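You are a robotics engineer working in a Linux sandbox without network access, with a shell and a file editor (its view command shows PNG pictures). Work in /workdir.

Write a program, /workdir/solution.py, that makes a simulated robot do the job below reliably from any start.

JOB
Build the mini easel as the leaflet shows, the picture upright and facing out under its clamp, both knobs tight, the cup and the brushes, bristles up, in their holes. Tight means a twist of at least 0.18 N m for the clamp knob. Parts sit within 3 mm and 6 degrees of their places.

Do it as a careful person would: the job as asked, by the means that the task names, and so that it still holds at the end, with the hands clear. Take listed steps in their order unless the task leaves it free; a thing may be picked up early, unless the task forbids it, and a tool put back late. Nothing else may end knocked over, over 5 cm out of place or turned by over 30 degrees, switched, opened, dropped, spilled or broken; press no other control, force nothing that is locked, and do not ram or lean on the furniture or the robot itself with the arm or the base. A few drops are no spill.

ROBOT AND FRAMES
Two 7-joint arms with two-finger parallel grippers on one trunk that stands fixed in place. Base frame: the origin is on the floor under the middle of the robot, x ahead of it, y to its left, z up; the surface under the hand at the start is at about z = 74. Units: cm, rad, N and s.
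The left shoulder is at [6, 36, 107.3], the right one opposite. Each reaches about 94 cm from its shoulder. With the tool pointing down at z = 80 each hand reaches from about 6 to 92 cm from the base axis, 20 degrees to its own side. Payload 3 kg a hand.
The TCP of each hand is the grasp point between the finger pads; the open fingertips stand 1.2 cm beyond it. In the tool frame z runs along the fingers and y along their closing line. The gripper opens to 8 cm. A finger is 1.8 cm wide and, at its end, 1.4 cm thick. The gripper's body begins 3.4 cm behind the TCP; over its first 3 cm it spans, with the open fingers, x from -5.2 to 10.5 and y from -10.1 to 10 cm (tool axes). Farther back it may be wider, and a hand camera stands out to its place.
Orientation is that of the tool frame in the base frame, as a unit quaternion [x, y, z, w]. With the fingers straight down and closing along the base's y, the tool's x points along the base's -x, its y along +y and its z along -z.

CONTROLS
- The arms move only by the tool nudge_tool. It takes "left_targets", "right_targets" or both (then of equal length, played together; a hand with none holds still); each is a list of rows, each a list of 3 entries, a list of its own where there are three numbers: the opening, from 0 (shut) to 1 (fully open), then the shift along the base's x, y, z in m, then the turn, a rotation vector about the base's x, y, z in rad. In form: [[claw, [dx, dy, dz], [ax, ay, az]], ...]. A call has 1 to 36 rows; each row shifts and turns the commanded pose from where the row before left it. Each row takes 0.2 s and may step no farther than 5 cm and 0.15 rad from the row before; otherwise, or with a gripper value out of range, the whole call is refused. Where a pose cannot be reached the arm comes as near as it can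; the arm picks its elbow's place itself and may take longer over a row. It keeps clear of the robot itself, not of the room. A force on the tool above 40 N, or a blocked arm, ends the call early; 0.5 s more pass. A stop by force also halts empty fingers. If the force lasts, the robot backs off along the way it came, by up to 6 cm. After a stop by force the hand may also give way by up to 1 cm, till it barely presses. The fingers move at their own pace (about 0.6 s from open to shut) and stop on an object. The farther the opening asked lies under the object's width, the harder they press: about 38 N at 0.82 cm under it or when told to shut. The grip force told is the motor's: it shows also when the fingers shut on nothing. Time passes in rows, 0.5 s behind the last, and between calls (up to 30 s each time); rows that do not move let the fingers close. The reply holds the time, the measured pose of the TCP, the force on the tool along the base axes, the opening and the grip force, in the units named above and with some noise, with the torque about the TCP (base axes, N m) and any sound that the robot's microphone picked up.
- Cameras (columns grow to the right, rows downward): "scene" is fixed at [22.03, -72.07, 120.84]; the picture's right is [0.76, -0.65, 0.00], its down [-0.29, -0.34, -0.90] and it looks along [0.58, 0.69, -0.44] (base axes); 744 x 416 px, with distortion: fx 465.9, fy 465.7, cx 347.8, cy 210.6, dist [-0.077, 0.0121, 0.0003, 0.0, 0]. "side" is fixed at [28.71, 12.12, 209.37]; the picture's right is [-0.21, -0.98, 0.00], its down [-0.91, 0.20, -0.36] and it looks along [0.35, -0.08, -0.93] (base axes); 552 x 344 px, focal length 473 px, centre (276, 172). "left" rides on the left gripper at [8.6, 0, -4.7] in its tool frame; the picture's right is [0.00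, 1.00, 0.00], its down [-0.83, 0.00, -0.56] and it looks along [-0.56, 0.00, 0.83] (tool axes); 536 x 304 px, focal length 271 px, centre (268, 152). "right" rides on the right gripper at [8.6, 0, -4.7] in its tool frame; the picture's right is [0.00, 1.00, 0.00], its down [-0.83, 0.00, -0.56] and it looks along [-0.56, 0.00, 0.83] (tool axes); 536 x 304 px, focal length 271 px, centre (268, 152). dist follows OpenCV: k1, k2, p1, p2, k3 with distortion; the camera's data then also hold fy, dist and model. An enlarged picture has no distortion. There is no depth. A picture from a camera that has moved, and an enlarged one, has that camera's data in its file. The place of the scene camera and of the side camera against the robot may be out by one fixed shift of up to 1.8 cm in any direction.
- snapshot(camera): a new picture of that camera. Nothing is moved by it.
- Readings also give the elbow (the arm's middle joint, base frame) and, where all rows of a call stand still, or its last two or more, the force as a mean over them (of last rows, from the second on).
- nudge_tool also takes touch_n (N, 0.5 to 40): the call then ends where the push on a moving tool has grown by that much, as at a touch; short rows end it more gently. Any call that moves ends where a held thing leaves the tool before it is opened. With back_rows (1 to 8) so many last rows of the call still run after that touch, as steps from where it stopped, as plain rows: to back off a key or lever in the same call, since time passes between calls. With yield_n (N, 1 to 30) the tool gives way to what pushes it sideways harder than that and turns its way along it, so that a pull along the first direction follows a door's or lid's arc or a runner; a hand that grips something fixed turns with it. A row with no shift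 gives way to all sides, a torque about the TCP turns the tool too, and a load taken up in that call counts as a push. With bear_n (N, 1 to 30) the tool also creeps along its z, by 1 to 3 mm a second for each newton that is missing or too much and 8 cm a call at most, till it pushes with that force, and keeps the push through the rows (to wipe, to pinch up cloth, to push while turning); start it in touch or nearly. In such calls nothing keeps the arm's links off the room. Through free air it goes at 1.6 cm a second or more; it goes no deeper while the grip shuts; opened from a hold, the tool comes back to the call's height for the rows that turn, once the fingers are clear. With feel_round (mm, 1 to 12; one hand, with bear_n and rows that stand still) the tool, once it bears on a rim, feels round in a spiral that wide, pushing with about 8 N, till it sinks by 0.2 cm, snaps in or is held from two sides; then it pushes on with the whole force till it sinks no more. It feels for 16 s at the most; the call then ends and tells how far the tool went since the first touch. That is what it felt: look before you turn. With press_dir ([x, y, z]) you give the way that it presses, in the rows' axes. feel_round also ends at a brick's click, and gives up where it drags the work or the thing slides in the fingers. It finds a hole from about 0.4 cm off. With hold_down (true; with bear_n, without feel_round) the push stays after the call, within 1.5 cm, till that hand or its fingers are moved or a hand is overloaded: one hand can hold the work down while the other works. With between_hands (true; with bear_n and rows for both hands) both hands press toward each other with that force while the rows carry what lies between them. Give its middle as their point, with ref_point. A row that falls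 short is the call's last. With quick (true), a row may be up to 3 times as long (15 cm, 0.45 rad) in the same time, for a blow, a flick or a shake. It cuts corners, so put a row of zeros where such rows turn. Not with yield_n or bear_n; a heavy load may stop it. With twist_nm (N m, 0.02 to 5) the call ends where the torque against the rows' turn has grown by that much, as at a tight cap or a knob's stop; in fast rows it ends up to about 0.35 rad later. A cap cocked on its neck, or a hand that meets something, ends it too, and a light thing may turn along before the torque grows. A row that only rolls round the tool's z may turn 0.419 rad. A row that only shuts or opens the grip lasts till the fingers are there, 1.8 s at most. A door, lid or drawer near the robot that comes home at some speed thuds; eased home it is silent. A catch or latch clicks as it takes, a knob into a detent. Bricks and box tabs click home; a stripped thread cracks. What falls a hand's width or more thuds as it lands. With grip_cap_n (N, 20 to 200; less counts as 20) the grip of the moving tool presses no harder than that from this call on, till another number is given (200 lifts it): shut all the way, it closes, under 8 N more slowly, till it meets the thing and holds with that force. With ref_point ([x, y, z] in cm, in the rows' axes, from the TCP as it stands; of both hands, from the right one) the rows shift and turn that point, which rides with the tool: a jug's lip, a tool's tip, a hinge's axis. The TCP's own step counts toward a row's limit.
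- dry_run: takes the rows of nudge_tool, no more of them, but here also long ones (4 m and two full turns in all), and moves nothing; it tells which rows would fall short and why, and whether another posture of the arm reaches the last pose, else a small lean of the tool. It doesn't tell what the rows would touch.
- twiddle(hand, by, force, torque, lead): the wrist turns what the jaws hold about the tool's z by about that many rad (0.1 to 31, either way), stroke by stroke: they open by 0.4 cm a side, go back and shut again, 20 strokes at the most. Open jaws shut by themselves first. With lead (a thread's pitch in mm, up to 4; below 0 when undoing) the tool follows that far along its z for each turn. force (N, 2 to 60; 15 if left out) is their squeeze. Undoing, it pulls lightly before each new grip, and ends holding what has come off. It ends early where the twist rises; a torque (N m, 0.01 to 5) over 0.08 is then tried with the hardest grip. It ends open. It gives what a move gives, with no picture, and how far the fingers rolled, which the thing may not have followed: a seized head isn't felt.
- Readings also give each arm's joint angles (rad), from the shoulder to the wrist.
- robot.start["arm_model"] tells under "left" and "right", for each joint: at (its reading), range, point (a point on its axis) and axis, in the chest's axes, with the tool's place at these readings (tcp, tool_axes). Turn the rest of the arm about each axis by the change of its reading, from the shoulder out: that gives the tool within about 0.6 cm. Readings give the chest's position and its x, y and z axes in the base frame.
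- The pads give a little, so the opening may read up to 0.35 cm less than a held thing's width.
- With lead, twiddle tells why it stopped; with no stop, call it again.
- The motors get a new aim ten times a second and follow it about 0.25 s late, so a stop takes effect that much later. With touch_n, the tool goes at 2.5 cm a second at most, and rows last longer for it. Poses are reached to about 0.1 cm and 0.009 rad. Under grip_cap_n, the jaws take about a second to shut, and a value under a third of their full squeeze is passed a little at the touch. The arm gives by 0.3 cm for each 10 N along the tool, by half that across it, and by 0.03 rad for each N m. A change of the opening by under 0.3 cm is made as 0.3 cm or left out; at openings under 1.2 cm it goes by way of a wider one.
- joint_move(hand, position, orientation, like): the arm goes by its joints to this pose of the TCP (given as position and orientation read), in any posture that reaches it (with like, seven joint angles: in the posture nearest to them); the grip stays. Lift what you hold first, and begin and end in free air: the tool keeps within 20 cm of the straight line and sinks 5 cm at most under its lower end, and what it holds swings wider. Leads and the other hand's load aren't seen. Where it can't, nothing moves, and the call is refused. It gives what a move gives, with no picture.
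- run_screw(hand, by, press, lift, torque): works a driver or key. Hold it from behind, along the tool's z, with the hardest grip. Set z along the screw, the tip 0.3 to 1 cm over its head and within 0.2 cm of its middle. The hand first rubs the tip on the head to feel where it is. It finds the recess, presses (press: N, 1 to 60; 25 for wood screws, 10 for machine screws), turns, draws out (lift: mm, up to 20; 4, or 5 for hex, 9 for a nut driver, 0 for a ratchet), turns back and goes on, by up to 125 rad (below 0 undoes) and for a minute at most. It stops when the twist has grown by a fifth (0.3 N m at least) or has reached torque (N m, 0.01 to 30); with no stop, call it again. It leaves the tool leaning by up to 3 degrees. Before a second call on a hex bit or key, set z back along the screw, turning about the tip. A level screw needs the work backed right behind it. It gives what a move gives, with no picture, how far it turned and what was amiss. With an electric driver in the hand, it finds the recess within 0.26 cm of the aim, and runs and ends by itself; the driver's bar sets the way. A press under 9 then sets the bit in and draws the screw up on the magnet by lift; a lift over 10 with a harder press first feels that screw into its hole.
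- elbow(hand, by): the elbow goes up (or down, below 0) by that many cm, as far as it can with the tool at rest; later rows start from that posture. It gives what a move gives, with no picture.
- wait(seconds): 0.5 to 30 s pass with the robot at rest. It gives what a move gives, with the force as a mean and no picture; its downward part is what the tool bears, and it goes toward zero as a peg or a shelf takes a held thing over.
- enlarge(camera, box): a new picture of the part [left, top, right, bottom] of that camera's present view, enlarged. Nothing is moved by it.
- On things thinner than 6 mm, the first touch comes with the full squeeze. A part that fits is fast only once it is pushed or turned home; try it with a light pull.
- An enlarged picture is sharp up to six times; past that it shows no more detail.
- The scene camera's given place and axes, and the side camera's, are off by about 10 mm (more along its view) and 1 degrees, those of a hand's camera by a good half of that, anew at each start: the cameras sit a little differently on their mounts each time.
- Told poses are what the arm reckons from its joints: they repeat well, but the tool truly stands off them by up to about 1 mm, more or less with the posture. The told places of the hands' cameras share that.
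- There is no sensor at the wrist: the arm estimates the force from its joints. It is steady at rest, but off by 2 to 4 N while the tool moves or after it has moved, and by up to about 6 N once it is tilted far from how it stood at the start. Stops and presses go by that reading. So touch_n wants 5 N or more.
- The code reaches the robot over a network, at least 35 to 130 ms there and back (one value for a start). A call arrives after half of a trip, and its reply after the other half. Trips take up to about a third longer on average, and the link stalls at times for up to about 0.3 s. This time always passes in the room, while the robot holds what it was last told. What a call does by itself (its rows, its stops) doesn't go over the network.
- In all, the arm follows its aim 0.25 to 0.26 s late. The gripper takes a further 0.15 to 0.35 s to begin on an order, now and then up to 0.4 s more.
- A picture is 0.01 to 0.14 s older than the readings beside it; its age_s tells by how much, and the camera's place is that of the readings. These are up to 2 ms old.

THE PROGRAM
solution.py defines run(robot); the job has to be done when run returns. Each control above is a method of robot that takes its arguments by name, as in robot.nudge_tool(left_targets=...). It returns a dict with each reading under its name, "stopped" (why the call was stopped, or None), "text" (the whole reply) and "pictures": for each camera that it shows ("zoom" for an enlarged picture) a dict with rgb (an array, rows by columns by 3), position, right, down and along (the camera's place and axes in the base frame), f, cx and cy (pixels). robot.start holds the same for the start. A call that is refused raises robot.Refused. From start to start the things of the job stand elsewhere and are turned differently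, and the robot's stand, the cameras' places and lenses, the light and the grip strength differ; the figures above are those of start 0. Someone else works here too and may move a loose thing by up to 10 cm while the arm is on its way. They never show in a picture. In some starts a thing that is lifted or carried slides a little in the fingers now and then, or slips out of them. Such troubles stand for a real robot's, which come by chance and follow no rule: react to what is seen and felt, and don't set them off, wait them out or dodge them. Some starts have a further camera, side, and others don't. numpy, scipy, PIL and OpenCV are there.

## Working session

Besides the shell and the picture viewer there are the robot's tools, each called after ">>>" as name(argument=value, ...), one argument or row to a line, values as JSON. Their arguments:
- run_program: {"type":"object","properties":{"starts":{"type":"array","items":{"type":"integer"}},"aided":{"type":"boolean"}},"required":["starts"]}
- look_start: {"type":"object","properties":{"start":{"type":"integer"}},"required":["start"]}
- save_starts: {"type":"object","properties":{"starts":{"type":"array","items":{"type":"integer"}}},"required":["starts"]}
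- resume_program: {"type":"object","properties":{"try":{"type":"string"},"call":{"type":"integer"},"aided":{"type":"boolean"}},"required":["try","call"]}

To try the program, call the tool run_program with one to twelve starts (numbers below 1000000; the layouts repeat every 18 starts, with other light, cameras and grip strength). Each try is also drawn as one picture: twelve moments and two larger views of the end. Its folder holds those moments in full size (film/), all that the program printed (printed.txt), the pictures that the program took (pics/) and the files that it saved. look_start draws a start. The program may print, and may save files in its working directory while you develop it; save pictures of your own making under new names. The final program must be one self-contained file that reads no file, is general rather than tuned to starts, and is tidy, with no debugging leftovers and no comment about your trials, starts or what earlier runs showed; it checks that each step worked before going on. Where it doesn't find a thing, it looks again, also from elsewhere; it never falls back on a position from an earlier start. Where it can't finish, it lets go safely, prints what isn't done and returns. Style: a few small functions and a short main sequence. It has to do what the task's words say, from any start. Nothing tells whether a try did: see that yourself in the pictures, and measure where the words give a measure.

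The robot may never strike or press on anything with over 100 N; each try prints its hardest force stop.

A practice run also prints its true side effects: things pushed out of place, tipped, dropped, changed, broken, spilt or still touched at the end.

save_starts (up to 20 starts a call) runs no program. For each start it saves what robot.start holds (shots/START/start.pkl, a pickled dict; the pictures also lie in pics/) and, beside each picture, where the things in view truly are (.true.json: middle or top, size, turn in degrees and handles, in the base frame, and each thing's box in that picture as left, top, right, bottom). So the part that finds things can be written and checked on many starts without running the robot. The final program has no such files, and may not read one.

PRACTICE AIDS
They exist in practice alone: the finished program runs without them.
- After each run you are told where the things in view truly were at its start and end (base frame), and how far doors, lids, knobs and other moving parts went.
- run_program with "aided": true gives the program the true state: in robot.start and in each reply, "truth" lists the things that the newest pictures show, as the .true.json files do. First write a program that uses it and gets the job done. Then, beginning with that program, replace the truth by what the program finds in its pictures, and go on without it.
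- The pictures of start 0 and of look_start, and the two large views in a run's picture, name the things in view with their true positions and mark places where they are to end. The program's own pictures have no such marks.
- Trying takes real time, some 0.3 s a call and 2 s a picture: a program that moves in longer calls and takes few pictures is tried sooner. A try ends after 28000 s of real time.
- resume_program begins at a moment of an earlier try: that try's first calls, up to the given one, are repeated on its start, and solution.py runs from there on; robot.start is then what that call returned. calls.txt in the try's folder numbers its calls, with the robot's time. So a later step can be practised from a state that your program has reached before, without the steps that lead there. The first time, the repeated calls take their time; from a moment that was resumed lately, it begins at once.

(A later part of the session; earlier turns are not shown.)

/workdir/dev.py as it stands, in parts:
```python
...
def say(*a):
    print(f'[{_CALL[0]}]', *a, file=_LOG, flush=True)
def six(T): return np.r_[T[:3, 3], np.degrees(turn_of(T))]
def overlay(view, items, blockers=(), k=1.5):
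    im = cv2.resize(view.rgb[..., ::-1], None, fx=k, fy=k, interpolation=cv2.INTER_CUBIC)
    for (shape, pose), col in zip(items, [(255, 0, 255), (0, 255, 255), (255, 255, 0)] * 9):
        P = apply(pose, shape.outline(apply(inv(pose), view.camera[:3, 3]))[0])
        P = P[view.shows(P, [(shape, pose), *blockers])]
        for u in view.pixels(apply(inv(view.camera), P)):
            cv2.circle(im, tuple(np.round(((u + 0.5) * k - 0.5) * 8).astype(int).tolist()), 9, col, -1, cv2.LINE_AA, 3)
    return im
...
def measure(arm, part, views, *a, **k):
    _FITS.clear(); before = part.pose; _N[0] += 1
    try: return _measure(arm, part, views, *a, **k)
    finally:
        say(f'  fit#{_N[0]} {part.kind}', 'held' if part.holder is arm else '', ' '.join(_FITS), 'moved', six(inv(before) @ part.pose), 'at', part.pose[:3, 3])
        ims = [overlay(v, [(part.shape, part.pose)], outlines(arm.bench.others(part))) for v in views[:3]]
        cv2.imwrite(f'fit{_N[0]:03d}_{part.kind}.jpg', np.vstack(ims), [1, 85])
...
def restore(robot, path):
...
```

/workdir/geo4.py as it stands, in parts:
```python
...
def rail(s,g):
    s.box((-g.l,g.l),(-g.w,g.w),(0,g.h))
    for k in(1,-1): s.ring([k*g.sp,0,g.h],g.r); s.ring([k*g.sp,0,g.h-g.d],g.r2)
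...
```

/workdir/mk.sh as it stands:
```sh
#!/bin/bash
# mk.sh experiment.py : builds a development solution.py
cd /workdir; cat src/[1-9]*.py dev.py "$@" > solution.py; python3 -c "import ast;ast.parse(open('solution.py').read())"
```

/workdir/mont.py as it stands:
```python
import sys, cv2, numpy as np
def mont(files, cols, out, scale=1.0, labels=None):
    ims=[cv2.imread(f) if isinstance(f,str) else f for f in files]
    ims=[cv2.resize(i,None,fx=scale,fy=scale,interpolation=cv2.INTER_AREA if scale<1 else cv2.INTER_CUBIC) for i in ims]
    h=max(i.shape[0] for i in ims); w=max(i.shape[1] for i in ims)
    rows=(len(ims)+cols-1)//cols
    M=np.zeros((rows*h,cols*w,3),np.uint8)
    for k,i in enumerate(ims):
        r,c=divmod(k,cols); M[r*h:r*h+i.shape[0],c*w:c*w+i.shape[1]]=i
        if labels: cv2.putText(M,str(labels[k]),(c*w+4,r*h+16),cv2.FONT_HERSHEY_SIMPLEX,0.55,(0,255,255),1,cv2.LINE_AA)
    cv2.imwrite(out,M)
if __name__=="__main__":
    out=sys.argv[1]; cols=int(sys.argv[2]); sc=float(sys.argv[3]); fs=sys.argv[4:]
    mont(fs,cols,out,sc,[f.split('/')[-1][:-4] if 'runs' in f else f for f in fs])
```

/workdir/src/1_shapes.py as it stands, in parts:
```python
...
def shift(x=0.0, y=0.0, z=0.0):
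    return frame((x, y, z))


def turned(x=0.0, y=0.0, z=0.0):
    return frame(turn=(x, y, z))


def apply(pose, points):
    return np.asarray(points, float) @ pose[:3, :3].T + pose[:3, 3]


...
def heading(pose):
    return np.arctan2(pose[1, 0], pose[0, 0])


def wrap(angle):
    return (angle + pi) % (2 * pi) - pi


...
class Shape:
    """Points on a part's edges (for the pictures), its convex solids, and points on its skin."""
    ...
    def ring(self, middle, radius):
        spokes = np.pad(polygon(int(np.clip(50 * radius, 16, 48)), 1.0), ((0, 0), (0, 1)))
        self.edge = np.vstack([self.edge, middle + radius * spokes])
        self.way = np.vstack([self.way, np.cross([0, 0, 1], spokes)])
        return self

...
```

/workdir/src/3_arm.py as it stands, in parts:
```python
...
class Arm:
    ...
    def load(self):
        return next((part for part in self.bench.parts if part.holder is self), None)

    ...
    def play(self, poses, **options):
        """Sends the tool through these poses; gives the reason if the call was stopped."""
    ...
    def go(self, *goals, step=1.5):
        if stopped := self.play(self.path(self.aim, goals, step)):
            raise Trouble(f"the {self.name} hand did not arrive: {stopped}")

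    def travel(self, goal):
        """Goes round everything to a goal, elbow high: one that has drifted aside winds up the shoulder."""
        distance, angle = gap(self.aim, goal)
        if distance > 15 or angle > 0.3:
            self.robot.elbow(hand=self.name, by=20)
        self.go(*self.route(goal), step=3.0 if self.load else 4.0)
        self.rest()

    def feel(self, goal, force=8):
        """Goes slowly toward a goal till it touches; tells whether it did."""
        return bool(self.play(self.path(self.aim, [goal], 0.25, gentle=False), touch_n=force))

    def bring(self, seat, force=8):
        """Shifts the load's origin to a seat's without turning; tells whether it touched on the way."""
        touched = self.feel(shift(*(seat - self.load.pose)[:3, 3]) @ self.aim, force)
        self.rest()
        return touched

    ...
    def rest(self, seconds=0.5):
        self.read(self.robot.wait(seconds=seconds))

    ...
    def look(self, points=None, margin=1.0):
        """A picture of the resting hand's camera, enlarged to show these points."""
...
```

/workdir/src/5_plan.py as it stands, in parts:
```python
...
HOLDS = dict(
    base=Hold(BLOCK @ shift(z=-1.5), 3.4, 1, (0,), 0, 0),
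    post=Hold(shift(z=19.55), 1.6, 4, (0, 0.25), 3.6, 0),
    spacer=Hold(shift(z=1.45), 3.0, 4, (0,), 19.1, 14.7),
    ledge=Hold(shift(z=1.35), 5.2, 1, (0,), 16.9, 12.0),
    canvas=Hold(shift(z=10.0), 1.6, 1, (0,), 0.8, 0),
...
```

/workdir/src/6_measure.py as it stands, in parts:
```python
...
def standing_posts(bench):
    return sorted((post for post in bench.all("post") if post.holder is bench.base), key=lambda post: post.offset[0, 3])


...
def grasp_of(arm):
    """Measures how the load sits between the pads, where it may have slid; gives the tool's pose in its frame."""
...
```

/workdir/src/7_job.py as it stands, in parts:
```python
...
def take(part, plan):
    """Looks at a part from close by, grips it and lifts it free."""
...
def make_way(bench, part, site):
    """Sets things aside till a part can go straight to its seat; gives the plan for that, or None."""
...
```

```bash
cd /workdir && cat src/7_job.py dev.py; cat x10.py; ls; ls runs | tail -30
```

```text
# ---------------------------------------------------------------- handling

PITCH, TWIST = 1.0, 0.3                             # of the knobs' thread in mm, and their tightening in N m


def drawn_back(part, tool, distance):
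    """A tool pose at a part, moved back along the faces that the fingers grip."""
    return shift(*distance * (part.pose @ HOLDS[part.kind].point)[:3, 2]) @ tool


def take(part, plan):
    """Looks at a part from close by, grips it and lifts it free."""
    arm, grasp = plan.arm, plan.grasp
    arm.bench.use(arm)
    part.put(plan.start, part.holder)
    arm.grip(opening_for(part))
    arm.travel(shift(z=9) @ part.pose @ grasp)
    flipped = [part.pose @ turned(z=pi)] * (TURNS.get(part.kind) == 2)
    measure(arm, part, [arm.look(part.skin)], RATTLE if part.holder else FLAT, rivals=flipped)
    if gap(part.pose, plan.start)[1] > 0.5:
        raise Trouble(f"the {part.kind} lies the other way round")
    arm.go(drawn_back(part, part.pose @ grasp, 4))
    if arm.feel(part.pose @ grasp, 12):
        raise Trouble(f"the fingers met something at the {part.kind}")
    arm.grip(0)
    if abs(arm.width + 0.1 - HOLDS[part.kind].width) > 0.35:
        arm.grip(opening_for(part))
        raise Trouble(f"the fingers missed the {part.kind}")
    part.home = part.pose, part.holder
    part.put(arm.pose @ inv(grasp), arm)
    arm.go(shift(z=LIFT) @ arm.aim, step=1.0)


def let_go(arm, pose, holder=None):
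    """Leaves the load at a pose and draws the hand back."""
    part = arm.load
    part.put(pose, holder)
    arm.grip(opening_for(part))
    arm.go(drawn_back(part, arm.aim, 7))


def move(part, plan):
    """Carries a part to another place on the table."""
    arm, spot = plan.arm, plan.goal
    take(part, plan)
    arm.travel(shift(z=LIFT) @ spot @ grasp_of(arm))
    arm.bring(shift(z=-0.4) @ spot)
    if (part.pose - spot)[2, 3] > 0.45:
        raise Trouble(f"the {part.kind} came down on something")
    let_go(arm, spot)


def insert(arm, twin):
    """One try at putting the load into its seat; tells whether it went deep enough to be let go."""
    bench, part = arm.bench, arm.load
    hold = HOLDS[part.kind]
    before = shift(0, -2.5 * (part.kind == "canvas"), hold.entry + 2) @ twin @ grasp_of(arm)
    target = np.vstack(list(bearers(bench, part).values()))
    arm.travel(nearby(arm, seat_of(bench, part) @ before, lambda tool: arm.sees(tool, target, [(part.shape, tool @ part.offset)])))
    sight(arm, part, 0.7)
    arm.travel(seat_of(bench, part) @ before)
    with suppress(Trouble):
        sight(arm, part, 0.2)
    seat = seat_of(bench, part)
    for height in (hold.entry + 0.9, hold.entry + 0.4, hold.release - 0.5 * (hold.release < 1)):
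        if arm.bring(seat @ shift(z=height)):
            break
    if arm.empty or (inv(seat) @ part.pose)[2, 3] < hold.release + 0.4:
        return True
    arm.bring(seat @ shift(z=hold.entry + 2), 25)
    return False


def tighten(arm, knob):
    """Runs the knob in the fingers down its stud till it is tight."""
    seat = seat_of(arm.bench, knob)
    for _ in range(5):
        stopped = arm.read(arm.robot.twiddle(hand=arm.name, by=31, torque=TWIST, lead=PITCH))["stopped"]
        arm.aim = arm.pose
        if stopped and "torque" in stopped and (inv(seat) @ knob.pose)[2, 3] < 0.35:
            return
    arm.bench.faults.append("a knob is not tight")


def press_home(arm, ledge):
    """Pushes down a ledge that hangs askew on the posts, with the fingertips between them."""
    top, seat = (ledge.pose @ tool_at((0, LEDGE_HOLES, height), pi / 2, 0.75) for height in (17, 2.3))
    arm.grip(0)
    arm.travel(top)
    arm.feel(seat, 15)
    arm.go(top)
    arm.grip(3)


def mount(part, plan):
    """Takes a part, leaves it in its seat and checks that it is there."""
    arm, bench = plan.arm, plan.arm.bench
    twin = inv(bench.base.pose @ part.seat @ shift(z=HOLDS[part.kind].release)) @ plan.goal
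    take(part, plan)
    if not any(insert(arm, twin) for _ in range(4)):
        raise Trouble(f"the {part.kind} does not go in")
    if part.kind == "knob":
        tighten(arm, part)
    let_go(arm, seat_of(bench, part) @ twin, bench.base)
    for _ in range(3 if part.kind == "ledge" else 1):
        if seated(arm, part):
            return
        if part.kind == "ledge":
            press_home(arm, part)
    part.put(NOWHERE)
    raise Trouble(f"the {part.kind} is not in its seat")


def make_way(bench, part, site):
    """Sets things aside till a part can go straight to its seat; gives the plan for that, or None."""
    for _ in range(4):
        if plan := Seating(bench, part, site).plan(part.pose):
            return plan
        if not (detour := next_move(bench, part, site)):
            break
        move(*detour)
    return None


def clear_hand(arm):
    """After a mishap: puts back what the hand still holds, and lifts the hand."""
    part = arm.load
    arm.rest()
    arm.aim = arm.pose
    if part and arm.empty:
        part.put(*part.home)
    arm.play(arm.path(arm.aim, [shift(z=4) @ arm.aim], 1.0))
    if arm.load:
        pose, holder = part.home
        arm.travel(shift(z=LIFT + 2) @ pose @ inv(part.offset))
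        arm.bring(shift(z=-0.4) @ pose)
        let_go(arm, pose, holder)


# ---------------------------------------------------------------- the job

def survey(bench):
    views = bench.look_around()
    for _ in range(2):
        if not (missing := bench.find_all(views)):
            return views
        views += bench.look_around(stray=1.0)
    raise Trouble(f"the {missing[0].kind} cannot be found")


def prepare(bench):
    for arm in bench.arms:
        arm.go(shift(z=bench.table + 38 - arm.pose[2, 3]) @ arm.pose)
    bench.arms[1].park()
    views = survey(bench)
    for arm in bench.arms[::-1]:
        calibrate(arm, bench.all("base") + bench.all("ledge") + bench.all("rail"))
    bench.find_all(views)
    for kind in ("spacer", "knob"):
        left, right = bench.all(kind)
        left.offset, right.offset = sorted((left.offset, right.offset), key=lambda pose: -pose[1, 3])


def place_base(bench):
    site = choose_site(bench)
    for part in bench.job[1:]:
        if part.holder is None:
            make_way(bench, part, site)
    if not (plan := make_way(bench, bench.base, site)):
        raise Trouble("no hand can bring the base into reach")
    move(bench.base, plan)


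def recalibrate(bench):
    for arm in sorted(bench.arms, key=lambda arm: arm is not bench.busy):
        calibrate(arm, [bench.base])


def install(bench, part):
    if not (plan := make_way(bench, part, bench.base.pose)):
        raise Trouble(f"no hand can bring the {part.kind} to its place")
    mount(part, plan)


def persist(step, bench, *things):
    for _ in range(2):
        try:
            return step(bench, *things)
        except Trouble as trouble:
            say("TROUBLE", trouble)
            clear_hand(bench.busy)
            survey(bench)
    raise Trouble("gave up")


def run(robot):
    bench = Bench(robot)
    bench.faults = []
    for step in (prepare, place_base, recalibrate):
        persist(step, bench)
    for part in bench.job[1:]:
        persist(install, bench, part)
    bench.busy.park()
    say("DONE", bench.faults)


# ======== development hooks ========
import pickle, time, sys, traceback
np.set_printoptions(precision=2, suppress=True, linewidth=170)
_LOG = open('log.txt', 'w'); _N = [0]; _CALL = [0]
def say(*a):
    print(f'[{_CALL[0]}]', *a, file=_LOG, flush=True)
def six(T): return np.r_[T[:3, 3], np.degrees(turn_of(T))]
def overlay(view, items, blockers=(), k=1.5):
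    im = cv2.resize(view.rgb[..., ::-1], None, fx=k, fy=k, interpolation=cv2.INTER_CUBIC)
    for (shape, pose), col in zip(items, [(255, 0, 255), (0, 255, 255), (255, 255, 0)] * 9):
        P = apply(pose, shape.outline(apply(inv(pose), view.camera[:3, 3]))[0])
        P = P[view.shows(P, [(shape, pose), *blockers])]
        for u in view.pixels(apply(inv(view.camera), P)):
            cv2.circle(im, tuple(np.round(((u + 0.5) * k - 0.5) * 8).astype(int).tolist()), 9, col, -1, cv2.LINE_AA, 3)
    return im
_fit = fit; _FITS = []
def fit(shape, pose, views, *a, **k):
    out, share = _fit(shape, pose, views, *a, **k); _FITS.append('%.2f/%.0f' % (share.mean(), (share - 0.3).sum()))
    if k.get('calibrate'): say('  calib share %.2f' % share.mean())
    return out, share
_measure = globals().get('measure')
def measure(arm, part, views, *a, **k):
    _FITS.clear(); before = part.pose; _N[0] += 1
    try: return _measure(arm, part, views, *a, **k)
    finally:
        say(f'  fit#{_N[0]} {part.kind}', 'held' if part.holder is arm else '', ' '.join(_FITS), 'moved', six(inv(before) @ part.pose), 'at', part.pose[:3, 3])
        ims = [overlay(v, [(part.shape, part.pose)], outlines(arm.bench.others(part))) for v in views[:3]]
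        cv2.imwrite(f'fit{_N[0]:03d}_{part.kind}.jpg', np.vstack(ims), [1, 85])
class Spy:
    def __init__(s, r): s._r = r; s.start = r.start; s.Refused = r.Refused; s.truth = r.start.get('truth')
    def __getattr__(s, n):
        f = getattr(s._r, n)
        def call(**k):
            rep = f(**k); _CALL[0] += 1
            if rep.get('truth') is not None: s.truth = rep['truth']
            extra = [l for l in rep['text'].split('\n') if not l.startswith(('left_', 'right_', 't:', 'chest', 'taken')) and 'joints allow' not in l and 'of its own' not in l and 'every row' not in l and n != 'elbow' and 'stops so far' not in l and not l.startswith('stopped')]
            if (rep['stopped'] and 'as much as was asked' not in rep['stopped']) or extra: say('   >', n, {a: b for a, b in k.items() if 'targets' not in a}, (rep['stopped'] or '')[:110], [e[:300] for e in extra])
            return rep
        return call
NAMES = {'easel base': 'base', 'easel post': 'post', 'spacer block': 'spacer', 'stubby brush': 'brush', 'canvas ledge': 'ledge', 'posy canvas': 'canvas', 'canvas clamp': 'clamp', 'top rail': 'rail', 'dipping cup': 'cup', 'clamp knob': 'knob', 'canvas holder': 'stand', 'parts holder': 'rack', 'easel leaflet': 'leaflet'}
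def true_poses(truth):
    out = {}
    for t in truth: out.setdefault(NAMES.get(t['name'], t['name']), []).append(frame((*t['centre'][:2], t['foot_top_z'][0]), (0, 0, np.radians(t['yaw']))))
    return out
def tell(robot, *kinds):
    for t in robot.truth or []:
        if NAMES.get(t['name']) in kinds or (not kinds and t['tilt'] > 13 and 'leaflet' not in t['name']): say('   TRUE', NAMES.get(t['name']), t['centre'], 'yaw', t['yaw'], 'tilt', t['tilt'], t['foot_top_z'])

SCENE = {}; ROBOT = [None]
def scene_zoom(P, rad, cam='scene'):
    p = SCENE[cam]
    v = apply(inv(camera_pose(p)), P); u = p['f'] * v[:2] / v[2] + [p['cx'], p['cy']]; h = p['f'] * rad / v[2]
    size = np.array(p['size']); half = np.array([h * size[0] / size[1], h]); u = np.clip(u, half, size - half)
    return ROBOT[0].enlarge(camera=cam, box=np.r_[u - half, u + half].tolist())['pictures']['zoom']['rgb']
def snap(name, P, rad): cv2.imwrite(f'z{_CALL[0]:04d}_{name}.jpg', scene_zoom(P, rad)[..., ::-1])
def save(bench, name, loud=True):
    everything = bench.parts + bench.arms
    pickle.dump(dict(scene=SCENE, call=_CALL[0], n=_N[0], arms=[{k: v for k, v in a.__dict__.items() if k not in ('robot', 'bench')} for a in bench.arms], busy=bench.arms.index(bench.busy),
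        rest={k: v for k, v in bench.__dict__.items() if k not in ('job', 'fixtures', 'parts', 'base', 'arms', 'busy')},
        parts=[(p.kind, p.offset, everything.index(p.holder) if p.holder else None) for p in bench.parts]), open(name + '.pkl', 'wb')); loud and say('SAVED', name)
def restore(robot, path):
    d = pickle.load(open(path, 'rb')); SCENE.update(d['scene']); _CALL[0], _N[0] = d['call'], d['n']; ROBOT[0] = robot
    b = Bench.__new__(Bench); b.__dict__.update(d['rest']); b.arms = []
    for a in d['arms']:
        arm = Arm.__new__(Arm); arm.__dict__.update(a); arm.robot, arm.bench = robot, b; b.arms.append(arm)
    b.job = [Part(k, seat=s) for k, s in SEATS]; b.fixtures = [Part(k) for k in ('rack', 'stand', 'leaflet')]; b.parts = b.job + b.fixtures; b.base = b.job[0]
    b.busy = b.arms[d['busy']]
    for p, (k, offset, h) in zip(b.parts, d['parts']): p.offset, p.holder = offset, None if h is None else (b.parts + b.arms)[h]
    return b
def hook(name, before=None, after=None):
    owner, _, attr = name.rpartition('.'); space = globals()[owner] if owner else None
    f = getattr(space, attr) if owner else globals()[name]
    def g(*a, **k):
        if before: before(*a, **k)
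        r = f(*a, **k)
        if after: after(r, *a, **k)
        return r
    setattr(space, attr, g) if owner else globals().__setitem__(name, g)
def traced(f):
    def g(robot):
        robot = ROBOT[0] = Spy(robot)
        if 'scene' in robot.start['pictures']:
            p = robot.start['pictures']['scene']; SCENE['scene'] = dict({k: v for k, v in p.items() if k != 'rgb'}, size=p['rgb'].shape[1::-1])
        try: f(robot)
        except Exception:
            say(*[f'{t.name}:{t.lineno}' for t in traceback.extract_tb(sys.exc_info()[2]) if t.name != 'g'], repr(sys.exc_info()[1])); print(traceback.format_exc().split('\n')[-2][-150:])
    return g
hook('take', lambda part, plan: say('TAKE', part.kind, plan.arm.name, 'merit %.2f' % plan.merit, 'from', six(plan.start)[[0, 1, 5]], 'to', six(plan.goal)[[0, 1, 5]], 'grasp', plan.grasp[:3, 3]),
     lambda r, part, plan: say('  width', plan.arm.width, 'F', plan.arm.force))
hook('calibrate', None, lambda r, arm, parts: say('  mount', arm.name, six(inv(arm.told_mount) @ arm.mount)))
hook('Arm.bring', None, lambda r, arm, seat, *a: say('  bring', 'TOUCH' if r else '', six(inv(seat) @ arm.load.pose), 'F', arm.force))
hook('Bench.find_all', None, lambda r, b, v: say('found', [(p.kind, *p.pose[:2, 3].round(1).tolist(), round(np.degrees(heading(p.pose)))) for p in b.parts if p.holder is None], 'missing', [p.kind for p in r]))
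hook('sight', None, lambda r, arm, part, reach: on_posts(part) and say('  tips', *[apply(inv(RISER) @ p.offset, (0, 0, POST_TIP)) for p in standing_posts(arm.bench)]))
hook('take', lambda part, plan: save(plan.arm.bench, 't%d' % _CALL[0], False))
hook('place_base', lambda b: save(b, 's0'))
hook('install', lambda b, part: save(b, 's%d' % b.job.index(part)), lambda r, b, part: (snap(part.kind, apply(b.base.pose, (0, 2, 13)), 15), tell(ROBOT[0], part.kind)))
hook('seated', None, lambda r, arm, part: say('  SEATED', part.kind, r))
hook('clear_hand', lambda arm: (say('  clear', arm.load and arm.load.kind, arm.width, arm.pose[:3, 3]), snap('trouble', arm.pose[:3, 3] * (1, 1, 0) + (0, 0, 85), 25)))
hook('survey', None, lambda r, b: tell(ROBOT[0]))
run = traced(run)
brief.sh
dev.py
e1.py
e2.py
e3.py
e4.py
geo1.py
geo2.py
geo3.py
geo4.py
he.pkl
lib0.py
mk.sh
mont.py
off.py
pics
runs
shots
showlog.py
solution.py
src
src_old
src_old2
start0
t1.py
t10.py
t2.py
t3.py
t4.py
t5.py
t6.py
t7.py
t8.py
t9.py
view
vis0.py
x0.py
x1.py
x10.py
x11.py
x12.py
x13.py
x2.py
x3.py
x4.py
x5.py
x6.py
x7.py
x8.py
034_start3
035_start3
036_start3
036_start4
036_start5
036_start6
037_start3
037_start4
037_start5
037_start7
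037_start8
037_start9
found18.pkl
found19.pkl
found20.pkl
found21.pkl
found22.pkl
found23.pkl
found24.pkl
found25.pkl
found26.pkl
found27.pkl
found28.pkl
found29.pkl
found30.pkl
found31.pkl
found32.pkl
found33.pkl
found34.pkl
found35.pkl
```

```bash
cd /workdir && cat off.py t6.py t10.py t8.py
```

```text
import os, json; _cwd=os.getcwd(); os.makedirs('/tmp/o',exist_ok=True); os.chdir('/tmp/o')
exec(open(os.environ.get('SOL','/workdir/solution.py')).read()); os.chdir(_cwd)
def picture(path):
    p=json.load(open(path+'.json')); p=p.get('camera',p) if 'position' not in p else p
    p['rgb']=cv2.imread(path+'.png')[...,::-1].copy(); return p
class Rb:
    def __init__(s,n): s.start=pickle.load(open(f'/workdir/shots/{n}/start.pkl','rb'))
exec(open('off.py').read())
import glob,time
def load(n):
    d=pickle.load(open(glob.glob(f'/workdir/runs/02[12]_start{n}/survey.pkl')[0],'rb'))
    class R: start=d['start']
    b=Bench(R); views=[]
    for name,p,pose in d['views']:
        a=b.arms[name=='right']; a.pose=pose; views.append(View(a,p))
    return d,b,views
if __name__=='__main__':
  _ref=Survey.refine; LOG={}
  def ref(s,part,*a):
      r=_ref(s,part,*a); LOG.setdefault(id(part),[]).append(r[1]); return r
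  Survey.refine=ref
  for n in map(int,sys.argv[1:]):
    d,b,views=load(n); T=true_poses(d['truth']); T['leaflet']=[p@shift(y=-9.65) for p in T['leaflet']]; t0=time.time(); LOG.clear()
    miss=b.find_all(views); out=[]
    for p in b.parts:
        if p.kind in ('post','brush'): continue
        tr=min(T[p.kind],key=lambda q:gap(q,p.pose)[0]); sym=HOLDS[p.kind][2] if p.kind in HOLDS else 1
        out.append('%s %s %.1f %.0f'%(p.kind[:3],'/'.join('%.0f'%(100*x) for x in sorted(LOG.get(id(p),[0,0])[1:])[::-1][:2]),gap(tr,p.pose)[0],0 if sym>9 else np.degrees(wrap(sym*(heading(tr)-heading(p.pose)))/sym)))
    c=b.all('canvas')[0].pose
    print(n,'%.0fs'%(time.time()-t0),'w%.0f bl%.2f'%(b.wall,blooms(views,c)),[p.kind for p in miss],'|'.join(out))
    cv2.imwrite(f'/tmp/bare{n}.png',np.clip(b.bare*25,0,255)[::-1,::-1].astype('u1'))
    pickle.dump(dict(bare=b.bare,wall=b.wall,poses=[p.pose for p in b.parts]),open(f'/workdir/runs/found{n}.pkl','wb'))
exec(open('off.py').read()); import glob
b=Bench(Rb(0)); L,R=b.arms
def view_of(arm,path):
    p=picture(path[:-4]); arm.pose=camera_pose(p)@inv(arm.told_mount); return View(arm,p)
files=sorted(glob.glob('runs/027_start0/pics/*_zoom.png'))
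dice=np.random.default_rng(1)
for arm,fs,kind,true in ((R,files[:6],'rail',frame((55.1,-31.3,74),(0,0,np.radians(-51)))),(L,files[6:],'ledge',frame((59.7,26.5,74),(0,0,np.radians(179))))):
    views=[view_of(arm,f) for f in fs]; out=[]
    if arm is R:
        from_true=[(k,t) for k,t in (('clamp',frame((71.4,-20,74),(0,0,np.radians(-87)))),(kind,true))]
        kind,true=min(from_true,key=lambda e: norm(apply(inv(views[0].camera),e[1][:3,3])[:2]))
    t0=time.time()
    for k in range(12):
        arm.mount=arm.told_mount@(frame(dice.normal(0,0.3,3),dice.normal(0,0.005,3)) if k else np.eye(4))
        pose=shift(*dice.normal(0,0.5,2))@true@turned(z=dice.normal(0,0.015))
        for reach in (1.5,0.4): pose,match=_fit(SHAPES[kind],pose,views,(1,1,0.1,0,0,0.1),reach,None,(),calibrate=True)
        out.append('%.2f'%match.mean())
    print(kind,out,six(inv(arm.told_mount)@arm.mount),six(pose),time.time()-t0)
__name__='x'; exec(open('t6.py').read())
def found(n):
    d,b,views=load(n); f=pickle.load(open(f'/workdir/runs/found{n}.pkl','rb')); b.bare,b.wall=f['bare'],f['wall']
    for p,pose in zip(b.parts,f['poses']):
        if p.holder is None: p.put(pose)
    for k in ('spacer','knob'):
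        a,c=b.all(k)
        if a.pose[1,3]<c.pose[1,3]: a.offset,c.offset=c.offset,a.offset
    return b
def ready(b,part,site,out):
    for _ in range(4):
        if plan:=Seating(b,part,site).plan(part.pose): return plan
        m=next_move(b,part,site)
        if not m: out.append('none:'+part.kind); return None
        mover,plan=m; out.append('%s>(%.0f,%.0f)%s'%(mover.kind,*plan.goal[:2,3],'' if mover is part else '*')); mover.put(plan.goal)
    raise Trouble('loop '+part.kind)
for n in map(int,sys.argv[1:]):
    b=found(n); t0=time.time(); site=choose_site(b); t1=time.time(); out=[]
    try:
        for p in b.job[1:]:
            if p.holder is None: ready(b,p,site,out)
        out.append('|')
        for p in b.job:
            plan=ready(b,p,site,out)
            if not plan: raise Trouble(p.kind)
            out.append('%s%s%.1f'%(p.kind[:2],plan.arm.name[0].upper(),plan.merit)); p.put(site@p.seat,b.base if p is not b.base else None)
    except Trouble as t: out.append('FAIL '+str(t))
    print(n,'%.0f/%.0fs'%(t1-t0,time.time()-t1),site[:2,3],' '.join(out))
```

```bash
cd /workdir && ls runs/037_start9 | head -5; grep -n "TAKE knob" runs/037_start9/log.txt; awk '/TAKE rail/{c++} c>=1' runs/037_start9/log.txt | tail -62 | cut -c1-260
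```

```text
calls.txt
film
film.png
fit001_knob.jpg
fit002_knob.jpg
10:[107] TAKE knob right merit 0.85 from [57.08 -5.57 76.18] to [ 46. -36.   0.] grasp [0.  0.  1.8]
164:[498] TAKE knob left merit 0.79 from [ 48.62  14.61 -30.58] to [ 68.61  10.07 -89.87] grasp [0.  0.  1.5]
185:[536] TAKE knob right merit 0.35 from [ 46. -36.   0.] to [68.55 -2.02 17.61] grasp [0.  0.  1.5]
196:[618] TAKE knob right merit 0.51 from [ 45.96 -36.06  -1.48] to [67.84 -1.87 14.7 ] grasp [0.  0.  1.5]
[497]   fit#61 rail  0.96/115 moved [-0.07 -0.03 -0.06  0.24 -0.25  0.01] at [68.41  3.92 96.11]
[497]   SEATED rail True
[498]    TRUE rail [68.5, 3.9, 96.7] yaw -91.0 tilt 11 [95.8, 97.5]
[498] SAVED s9
[498] TAKE knob left merit 0.79 from [ 48.62  14.61 -30.58] to [ 68.61  10.07 -89.87] grasp [0.  0.  1.5]
[503]   fit#62 knob  0.97/59 moved [ 0.14  0.05  0.   -0.    0.   -0.09] at [48.77 14.59 74.  ]
[507]   width 2.72 F [-0.4  1.3  0.8]
[511]   fit#63 knob held 0.77/46 0.11/-34 0.27/-5 0.06/-42 0.03/-45 0.05/-36 moved [ 0.02 -0.01  0.15  0.01  0.02 -0.  ] at [48.77 26.5  80.12]
[515]   fit#64 base  0.87/207 moved [ 0.06  0.    0.   -0.    0.   -0.16] at [61.94  4.03 74.  ]
[516]   fit#65 post  0.85/15 moved [ 0.01  0.   -0.    0.12 -0.55  0.  ] at [64.74 10.   75.79]
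[516]   tips [-5.96  0.19 22.93] [ 6.24  0.06 22.96]
[519]   fit#66 base  0.88/211 moved [ 0.01 -0.02  0.   -0.    0.   -0.06] at [61.92  4.02 74.  ]
[520]   fit#67 post  0.67/10 moved [ 0.   -0.    0.   -0.1  -0.02 -0.  ] at [64.73  9.99 75.79]
[520]   tips [-5.97  0.23 22.93] [ 6.24  0.06 22.96]
[522]   bring  [-0.03  0.06  0.08 -0.26  0.45  0.25] F [1.3 0.6 2.4]
[524]   bring  [-0.    0.    0.04 -0.26  0.45  0.25] F [2.2 0.2 1.9]
[526]   bring TOUCH [-0.04 -0.02  0.46 -0.26  0.45  0.25] F [0.5 1.  3.2]
[527]    > twiddle {'hand': 'left', 'by': 31, 'torque': 0.3, 'lead': 1.0}  ['fingers rolled: 17.977', 'strokes: 7']
[528]    > twiddle {'hand': 'left', 'by': 31, 'torque': 0.3, 'lead': 1.0}  ['fingers rolled: 15.708', 'strokes: 6']
[529]    > twiddle {'hand': 'left', 'by': 31, 'torque': 0.3, 'lead': 1.0} the twist at the wrist rose to the torque asked for ['fingers rolled: 5.061', 'strokes: 4']
[535]   fit#68 knob  0.95/59 moved [-0.2  -0.02 -0.15  0.4  -0.08  0.12] at [68.71 10.14 97.18]
[535]   SEATED knob True
[536]    TRUE knob [68.7, 10.1, 98.2] yaw -32.0 tilt 10 [96.9, 99.5]
[536]    TRUE knob [45.9, -36.0, 74.9] yaw -92.0 tilt 0 [74.0, 75.9]
[536] SAVED s10
[536] TAKE knob right merit 0.35 from [ 46. -36.   0.] to [68.55 -2.02 17.61] grasp [0.  0.  1.5]
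[544]   fit#69 knob  0.88/51 moved [ 0.03 -0.02  0.   -0.    0.   -1.48] at [ 46.03 -36.02  74.  ]
[548]   width 2.72 F [ 0.  -0.5 -1.8]
[552]   fit#70 knob held 0.86/47 0.17/-18 0.32/3 0.13/-30 0.10/-35 0.04/-38 moved [ 0.   -0.01  0.06 -0.    0.11 -0.  ] at [ 46.03 -35.99  80.09]
[556]   fit#71 base  0.23/-9 moved [ 0. -0.  0. -0.  0.  0.] at [61.92  4.02 74.  ]
[557]   fit#72 post  0.25/-2 moved [ 0. -0.  0. -0. -0.  0.] at [64.69 -2.04 75.81]
[557] TROUBLE the post is not where it was expected
[557]   clear knob 2.72 [ 69.22  -2.24 101.65]
[565]   bring TOUCH [ 0.01 -0.    0.53  0.1   0.57  0.22] F [-1.   0.1  1.5]
[618] found [('base', 61.5, 4.5, -93), ('knob', 46.0, -36.1, -1), ('cup', 69.1, 26.2, 180), ('rack', 81.4, 28.1, -86), ('stand', 73.0, -19.2, -115), ('leaflet', 87.9, -15.4, -96)] missing []
[618] SAVED s10
[618] TAKE knob right merit 0.51 from [ 45.96 -36.06  -1.48] to [67.84 -1.87 14.7 ] grasp [0.  0.  1.5]
[626]   fit#73 knob  0.86/51 moved [ 0.12  0.05  0.    0.   -0.   -9.55] at [ 46.09 -36.01  74.  ]
[630]   width 2.7 F [-1.1  0.5 -0.5]
[634]   fit#74 knob held 0.79/42 0.20/-15 0.34/8 0.13/-30 0.11/-32 0.09/-31 moved [ 0.05 -0.01  0.08  0.01  0.07 -0.02] at [ 46.11 -36.03  80.07]
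[638]   fit#75 base  0.94/93 moved [ 0.05 -0.04 -0.    0.   -0.    0.06] at [61.48  4.45 74.  ]
[639]   fit#76 post  0.66/10 moved [ 0.02 -0.   -0.   -0.29 -1.07  0.  ] at [63.96 -1.74 75.81]
[639]   tips [-5.97  0.23 22.93] [ 6.12 -0.34 22.95]
[642]   fit#77 base  0.97/78 moved [-0.02  0.01  0.   -0.    0.   -0.03] at [61.5   4.47 74.  ]
[643]   fit#78 post  0.58/8 moved [ 0.01 -0.   -0.   -0.   -0.34  0.  ] at [63.98 -1.72 75.81]
[643]   tips [-5.97  0.23 22.93] [ 6.12 -0.47 22.95]
[645]   bring  [  0.05   0.03   0.01  -0.02  -0.02 108.64] F [-0.7 -0.5 -0.8]
[647]   bring  [  0.01  -0.04  -0.01  -0.02  -0.02 108.64] F [-0.7 -0.4 -2.3]
[649]   bring TOUCH [ -0.05   0.03   0.51  -0.12   0.07 108.64] F [ 0.3  0.  -1.7]
[650]    > twiddle {'hand': 'right', 'by': 31, 'torque': 0.3, 'lead': 1.0} the grip shut on nothing ['fingers rolled: 1.571', 'strokes: 2']
[651]    > twiddle {'hand': 'right', 'by': 31, 'torque': 0.3, 'lead': 1.0} the grip shut on nothing ['fingers rolled: 9.425', 'strokes: 4']
[652]    > twiddle {'hand': 'right', 'by': 31, 'torque': 0.3, 'lead': 1.0} the jaws are shut, and hold nothing ['fingers rolled: 0.0', 'strokes: 0']
[653]    > twiddle {'hand': 'right', 'by': 31, 'torque': 0.3, 'lead': 1.0} the jaws are shut, and hold nothing ['fingers rolled: 0.0', 'strokes: 0']
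[654]    > twiddle {'hand': 'right', 'by': 31, 'torque': 0.3, 'lead': 1.0} the jaws are shut, and hold nothing ['fingers rolled: 0.0', 'strokes: 0']
[660]   fit#79 knob  0.36/5 moved [-0. -0.  0.  0.  0.  0.] at [67.28 -1.98 97.46]
[664]   fit#80 knob  0.14/-15 moved [-0.  0.  0. -0. -0. -0.] at [67.28 -1.98 97.46]
[668]   fit#81 knob  0.11/-18 moved [-0.  0.  0. -0. -0. -0.] at [67.28 -1.98 97.46]
[668]   SEATED knob False
[668] TROUBLE the knob is not in its seat
[668]   clear None 3.8 [ 55.38   7.25 114.54]
[722] found [('base', 61.3, 4.1, -95), ('knob', -1000.0, 0.0, 0), ('cup', 69.1, 26.2, 180), ('rack', 81.4, 28.1, -86), ('stand', 73.1, -19.2, -115), ('leaflet', 87.9, -15.4, -96)] missing ['knob']
[757] run:1237 persist:1227 survey:1182 look_around:753 travel:539 route:512 Trouble('no clear way for the right hand')
```

```bash
cd /workdir && cat runs/037_start4/log.txt | cut -c1-400; ls runs/037_start4/pics | head -80 | tr '\n' ' '
```

```text
[56] found [('base', 66.0, 1.3, 103), ('spacer', 54.5, 28.3, -48), ('spacer', 44.5, 6.2, -62), ('ledge', 46.0, 39.5, 153), ('clamp', 49.7, -28.8, -5), ('rail', 37.8, -9.2, -97), ('knob', 51.1, -11.4, -68), ('knob', 42.5, 25.4, -67), ('cup', 48.1, 17.7, 180), ('rack', 66.6, 26.1, -120), ('stand', 65.0, -29.0, -92), ('leaflet', 77.1, -34.1, -97)] missing []
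[80]   calib share 0.33
[80]   calib share 0.35
[80] TROUBLE the views of the rail do not agree
[80]   clear None 7.99 [33.39 -7.64 97.85]
[134] found [('base', 66.0, 1.3, 103), ('spacer', 54.5, 28.3, -48), ('spacer', 44.5, 6.2, -62), ('ledge', 46.0, 39.5, 153), ('clamp', 49.7, -28.8, -5), ('rail', 37.9, -10.0, -97), ('knob', 51.1, -11.4, -67), ('knob', 42.5, 25.4, -68), ('cup', 48.1, 17.7, 180), ('rack', 66.7, 24.9, -121), ('stand', 65.0, -29.0, -92), ('leaflet', 77.2, -34.0, -97)] missing []
[189] found [('base', 66.0, 1.3, 103), ('spacer', 54.5, 28.3, -48), ('spacer', 44.5, 6.1, -63), ('ledge', 46.0, 39.5, 153), ('clamp', 49.8, -28.7, -5), ('rail', 37.9, -10.0, -97), ('knob', 51.1, -11.4, -67), ('knob', 42.5, 25.4, -68), ('cup', 48.5, 16.3, 180), ('rack', 66.7, 24.9, -121), ('stand', 65.0, -29.0, -92), ('leaflet', 77.2, -34.0, -97)] missing []
[213]   calib share 0.34
[213]   calib share 0.34
[213] TROUBLE the views of the rail do not agree
[213]   clear None 7.99 [33.5  -8.47 97.84]
[267] found [('base', 66.0, 1.3, 103), ('spacer', 54.4, 28.4, -45), ('spacer', 44.5, 6.2, -63), ('ledge', 46.0, 39.4, 153), ('clamp', 49.7, -28.8, -5), ('rail', 37.9, -9.9, -97), ('knob', 51.1, -11.4, -66), ('knob', 42.6, 25.3, -68), ('cup', 48.5, 16.4, 180), ('rack', 66.7, 24.9, -121), ('stand', 65.0, -29.0, -92), ('leaflet', 77.2, -34.0, -97)] missing []
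[267] run:1235 persist:1228 Trouble('gave up')
000_left.json 000_left.png 000_right.json 000_right.png 000_scene.json 000_scene.png 000_side.json 000_side.png 011_left.json 011_left.png 015_left.json 015_left.png 020_left.json 020_left.png 025_left.json 025_left.png 030_left.json 030_left.png 034_left.json 034_left.png 043_right.json 043_right.png 048_right.json 048_right.png 053_right.json 053_right.png 057_right.json 057_right.png 062_right.json 062_right.png 067_right.json 067_right.png 072_zoom.json 072_zoom.png 077_zoom.json 077_zoom.png 082_zoom.json 082_zoom.png 086_zoom.json 086_zoom.png 091_zoom.json 091_zoom.png 097_zoom.json 097_zoom.png 098_zoom.json 098_zoom.png 105_right.json 105_right.png 109_right.json 109_right.png 114_right.json 114_right.png 118_right.json 118_right.png 123_right.json 123_right.png 127_right.json 127_right.png 136_left.json 136_left.png 140_left.json 140_left.png 145_left.json 145_left.png 149_left.json 149_left.png 154_left.json 154_left.png 158_left.json 158_left.png 167_left.json 167_left.png 172_left.json 172_left.png 176_left.json 176_left.png 180_left.json 180_left.png 185_left.json 185_left.png 
```

```bash
cd /workdir && python3 mont.py /tmp/m.png 2 0.9 runs/037_start9/fit075_base.jpg runs/037_start9/fit076_post.jpg runs/037_start9/fit078_post.jpg runs/037_start9/fit079_knob.jpg
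```

```text
(no output)
```

View /tmp/m.png

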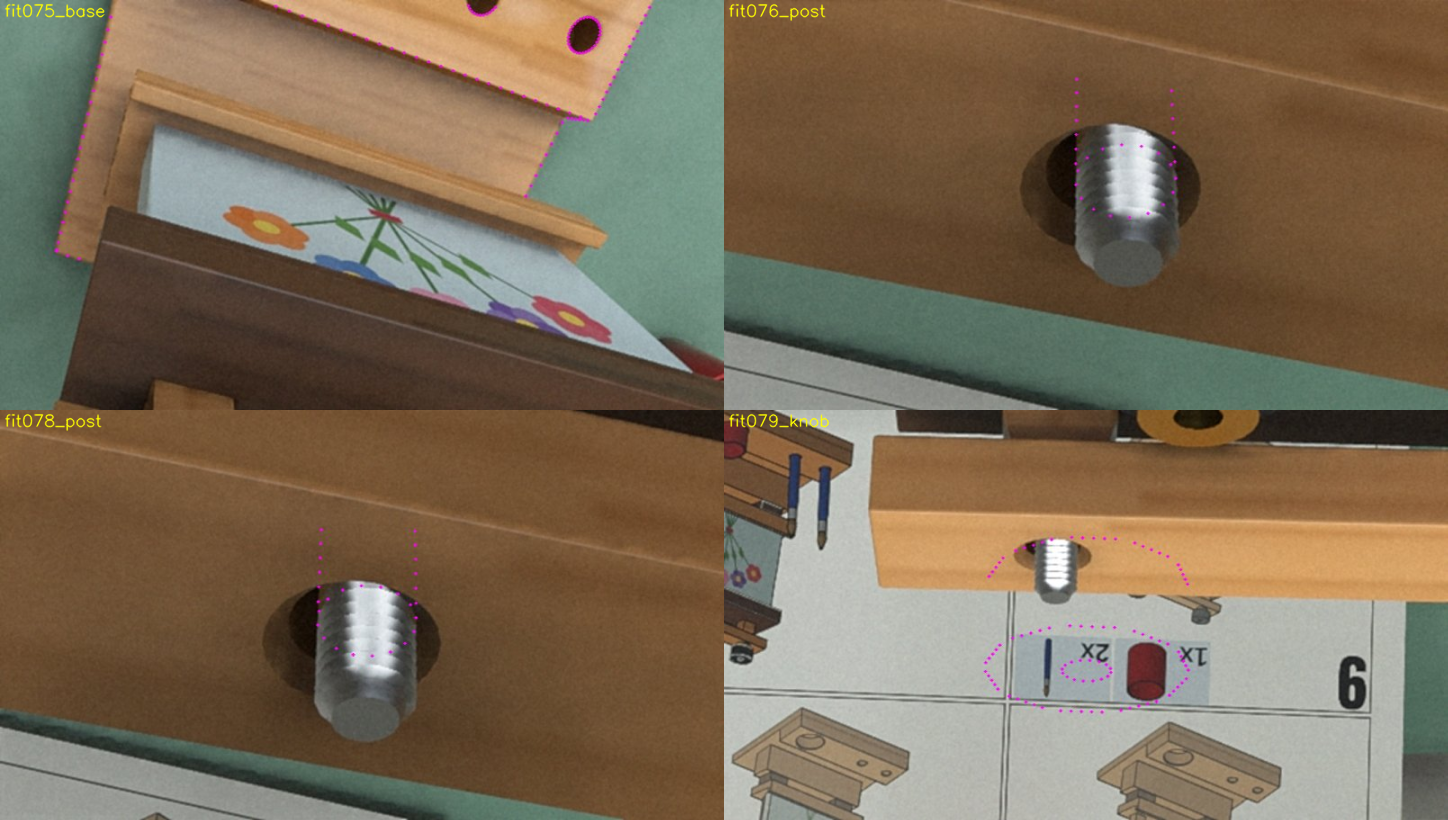

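```bash
cd /workdir
grep -n "SAVED s9\|TRUE knob\|twiddle\|tips" runs/037_start8/log.txt | tail -22 | cut -c1-200; python3 - <<'E'
import pickle
s=pickle.load(open('/workdir/shots/8/start.pkl','rb'))
print(s['arm_model']['left']['range'], s['arm_model']['right']['range'])
print(s.keys())
E
cat > x14.py <<'E'
@traced
def run(robot):
    bench = restore(robot, '/workdir/runs/037_start8/s9.pkl')
    knob = bench.job[9]; rail = bench.job[8]
    plan = make_way(bench, knob, bench.base.pose); arm = plan.arm
    twin = inv(bench.base.pose @ knob.seat @ shift(z=HOLDS['knob'].release)) @ plan.goal
    take(knob, plan)
    g = grasp_of(arm)
    def seat(): return rail.pose @ inv(rail.seat @ RT) @ knob.seat
    global RT
    RT = np.eye(4) if abs(wrap(heading(inv(bench.base.pose) @ rail.pose))) < 1 else turned(z=pi)
    arm.travel(seat() @ shift(z=3.3) @ twin @ g)
    measure(arm, rail, [arm.look(rail.skin)], (0.2, 0.2, 0.05, 0.01, 0.005, 0.03), 0.5)
    post = standing_posts(bench)[0]
    v = arm.look(apply(seat(), [(0,0,0),(0,0,0.8)]))
    cv2.imwrite('stud.jpg', overlay(v, [(Shape().ring((0,0,0.8),0.2).ring((0,0,0),0.5), seat())]))
    for off in ((0.35, 0), (0.25, 0), (0, 0.18), (-0.18, 0), (0.1, 0), (0, 0)):
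        s = seat() @ shift(*off)
        def where(tag): say(off, tag, six(inv(seat()) @ knob.pose), 'F', arm.force, 'w', arm.width)
        arm.bring(s @ shift(z=1.7)); arm.bring(s @ shift(z=1.2)); t = arm.bring(s @ shift(z=0.2)); where('touch')
        start = arm.aim
        arm.play([start @ turned(z=a) for a in np.arange(0.3, 1.81, 0.3)], bear_n=5); arm.rest(); where('rolled')
        arm.aim = arm.pose
        held = arm.feel(arm.aim @ shift(z=-0.8), 8); arm.rest(); where('pull %s' % held)
        if held:
            start = arm.aim
            arm.play([start @ turned(z=-a) for a in np.arange(0.3, 2.41, 0.3)]); arm.rest(); where('unrolled')
            held = arm.feel(arm.aim @ shift(z=-0.8), 8); arm.rest(); where('pull %s' % held)
            if held: break
        arm.go(seat() @ shift(z=2.5) @ twin @ g)
        measure(arm, rail, [arm.look(rail.skin)], (0.2, 0.2, 0.05, 0.01, 0.005, 0.03), 0.5)
E
./mk.sh x14.py; grep "SAVED s9" runs/037_start8/log.txt
```

```text
64:[298]   tips [-6.    0.29 22.86] [ 6.2  -0.18 22.87]
80:[332]   tips [-6.    0.29 22.86] [ 6.    0.3  22.87]
83:[336]   tips [-6.    0.29 22.86] [ 5.99  0.31 22.87]
100:[369]   tips [-5.92  0.27 22.86] [ 6.14  0.27 22.87]
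118:[405]   tips [-5.94  0.06 22.86] [ 6.11  0.15 22.87]
135:[442]   tips [-6.07  0.15 22.86] [ 5.98  0.21 22.87]
152:[478]   tips [-6.06  0.21 22.86] [ 5.93  0.25 22.87]
161:[495] SAVED s9
168:[516]   tips [-6.15  0.19 22.86] [ 5.93  0.25 22.87]
171:[520]   tips [-6.16  0.17 22.86] [ 5.93  0.25 22.87]
175:[527]    > twiddle {'hand': 'left', 'by': 31, 'torque': 0.3, 'lead': 1.0}  ['fingers rolled: 18.151', 'strokes: 7']
176:[528]    > twiddle {'hand': 'left', 'by': 31, 'torque': 0.3, 'lead': 1.0}  ['fingers rolled: 15.882', 'strokes: 6']
177:[529]    > twiddle {'hand': 'left', 'by': 31, 'torque': 0.3, 'lead': 1.0} the twist at the wrist rose to the torque asked for ['fingers rolled: 5.69', 'strokes: 4']
180:[537]    TRUE knob [64.7, 2.0, 98.2] yaw -165.0 tilt 10 [96.9, 99.4]
181:[537]    TRUE knob [43.0, -16.7, 74.9] yaw -144.0 tilt 0 [74.0, 75.9]
189:[558]   tips [-6.16  0.17 22.86] [ 6.16  0.1  22.87]
192:[562]   tips [-6.16  0.17 22.86] [ 6.11  0.26 22.87]
196:[569]    > twiddle {'hand': 'right', 'by': 31, 'torque': 0.3, 'lead': 1.0}  ['fingers rolled: 18.85', 'strokes: 7']
197:[570]    > twiddle {'hand': 'right', 'by': 31, 'torque': 0.3, 'lead': 1.0}  ['fingers rolled: 15.533', 'strokes: 6']
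198:[571]    > twiddle {'hand': 'right', 'by': 31, 'torque': 0.3, 'lead': 1.0} the twist at the wrist rose to the torque asked for ['fingers rolled: 3.892', 'strokes: 4']
201:[578]    TRUE knob [64.7, 1.8, 98.2] yaw -165.0 tilt 10 [96.9, 99.4]
202:[578]    TRUE knob [64.7, -10.1, 98.2] yaw -171.0 tilt 10 [96.9, 99.4]
[[-2.86234, 2.86234], [-1.72788, 1.72788], [-2.86234, 2.86234], [0.10472, 3.03687], [-2.86234, 2.86234], [-0.57596, 3.12414], [-3.64774, 2.07694]] [[-2.86234, 2.86234], [-1.72788, 1.72788], [-2.86234, 2.86234], [0.10472, 3.03687], [-2.86234, 2.86234], [-0.57596, 3.12414], [-3.64774, 2.07694]]
dict_keys(['stopped', 'text', 't', 'left_position', 'left_orientation', 'left_ft_force', 'left_torque', 'left_gripper_width', 'left_gripper_force', 'left_joint angles', 'left_elbow', 'right_position', 'right_orientation', 'right_ft_force', 'right_torque', 'right_gripper_width', 'right_gripper_force', 'right_joint angles', 'right_elbow', 'chest position', 'chest axes', 'pictures', 'arm_model'])
[495] SAVED s9
```

>>> resume_program(
  try="037_start8",
  call=495,
  aided=true,
)

```text
start 8: the program ran to its end; ended at 907 s after 81 calls; force stops 0; side effects: easel knob is still touched; picture: runs/038_start8/film.png
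truly, at the start (base frame, cm): easel base middle [64.3, -7.5, 76.7], turned -21.0 degrees; easel post middle [73.6, 23.7, 85.7], turned -61.0 degrees; spacer block middle [38.5, 5.8, 75.1], turned 176.0 degrees; stubby brush middle [78.6, 14.5, 81.1], turned -61.0 degrees; easel post middle [76.2, 18.9, 85.7], turned -61.0 degrees; spacer block middle [48.3, -7.9, 75.1], turned 99.0 degrees; stubby brush middle [80.7, 10.5, 81.1], turned -61.0 degrees; canvas ledge middle [56.7, 16.9, 74.9], turned 136.0 degrees; posy canvas middle [67.6, -33.0, 80.1], turned -99.0 degrees; canvas clamp middle [57.7, -32.6, 74.8], turned 90.0 degrees; top rail middle [44.1, -33.2, 74.6], turned -131.0 degrees; dipping cup middle [39.3, -6.2, 76.4], turned 100.0 degrees; clamp knob middle [53.1, 31.6, 74.9], turned 68.0 degrees; clamp knob middle [43.0, -16.7, 74.9], turned -144.0 degrees; parts holder middle [77.2, 17.1, 75.5], turned -61.0 degrees; canvas holder middle [67.6, -33.0, 75.3], turned -99.0 degrees
truly, at the end (base frame, cm): easel base middle [57.9, -4.1, 76.7], turned -89.0 degrees; easel post middle [62.8, -9.9, 86.8], turned 1.0 degrees; spacer block middle [61.5, 2.0, 80.2], turned -89.0 degrees; stubby brush middle [78.6, 14.5, 81.1], turned -61.0 degrees; easel post middle [63.0, 2.1, 88.4], turned -179.0 degrees; spacer block middle [61.6, -10.0, 80.2], turned -90.0 degrees; stubby brush middle [80.7, 10.5, 81.1], turned -61.0 degrees; canvas ledge middle [60.9, -4.0, 82.4], turned -89.0 degrees; posy canvas middle [61.3, -4.2, 88.2], turned -89.0 degrees; canvas clamp middle [63.3, -3.8, 93.8], turned -89.0 degrees; top rail middle [64.8, -3.7, 97.5], turned -91.0 degrees; dipping cup middle [39.3, -6.2, 76.4], turned 100.0 degrees; clamp knob middle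 [65.3, 2.3, 100.4], turned -21.0 degrees; clamp knob middle [43.0, -16.7, 74.9], turned -144.0 degrees; parts holder middle [77.2, 17.1, 75.5], turned -61.0 degrees; canvas holder middle [67.6, -33.0, 75.3], turned -99.0 degrees
<run_path>.Trouble: the rail is not where it was expected
```

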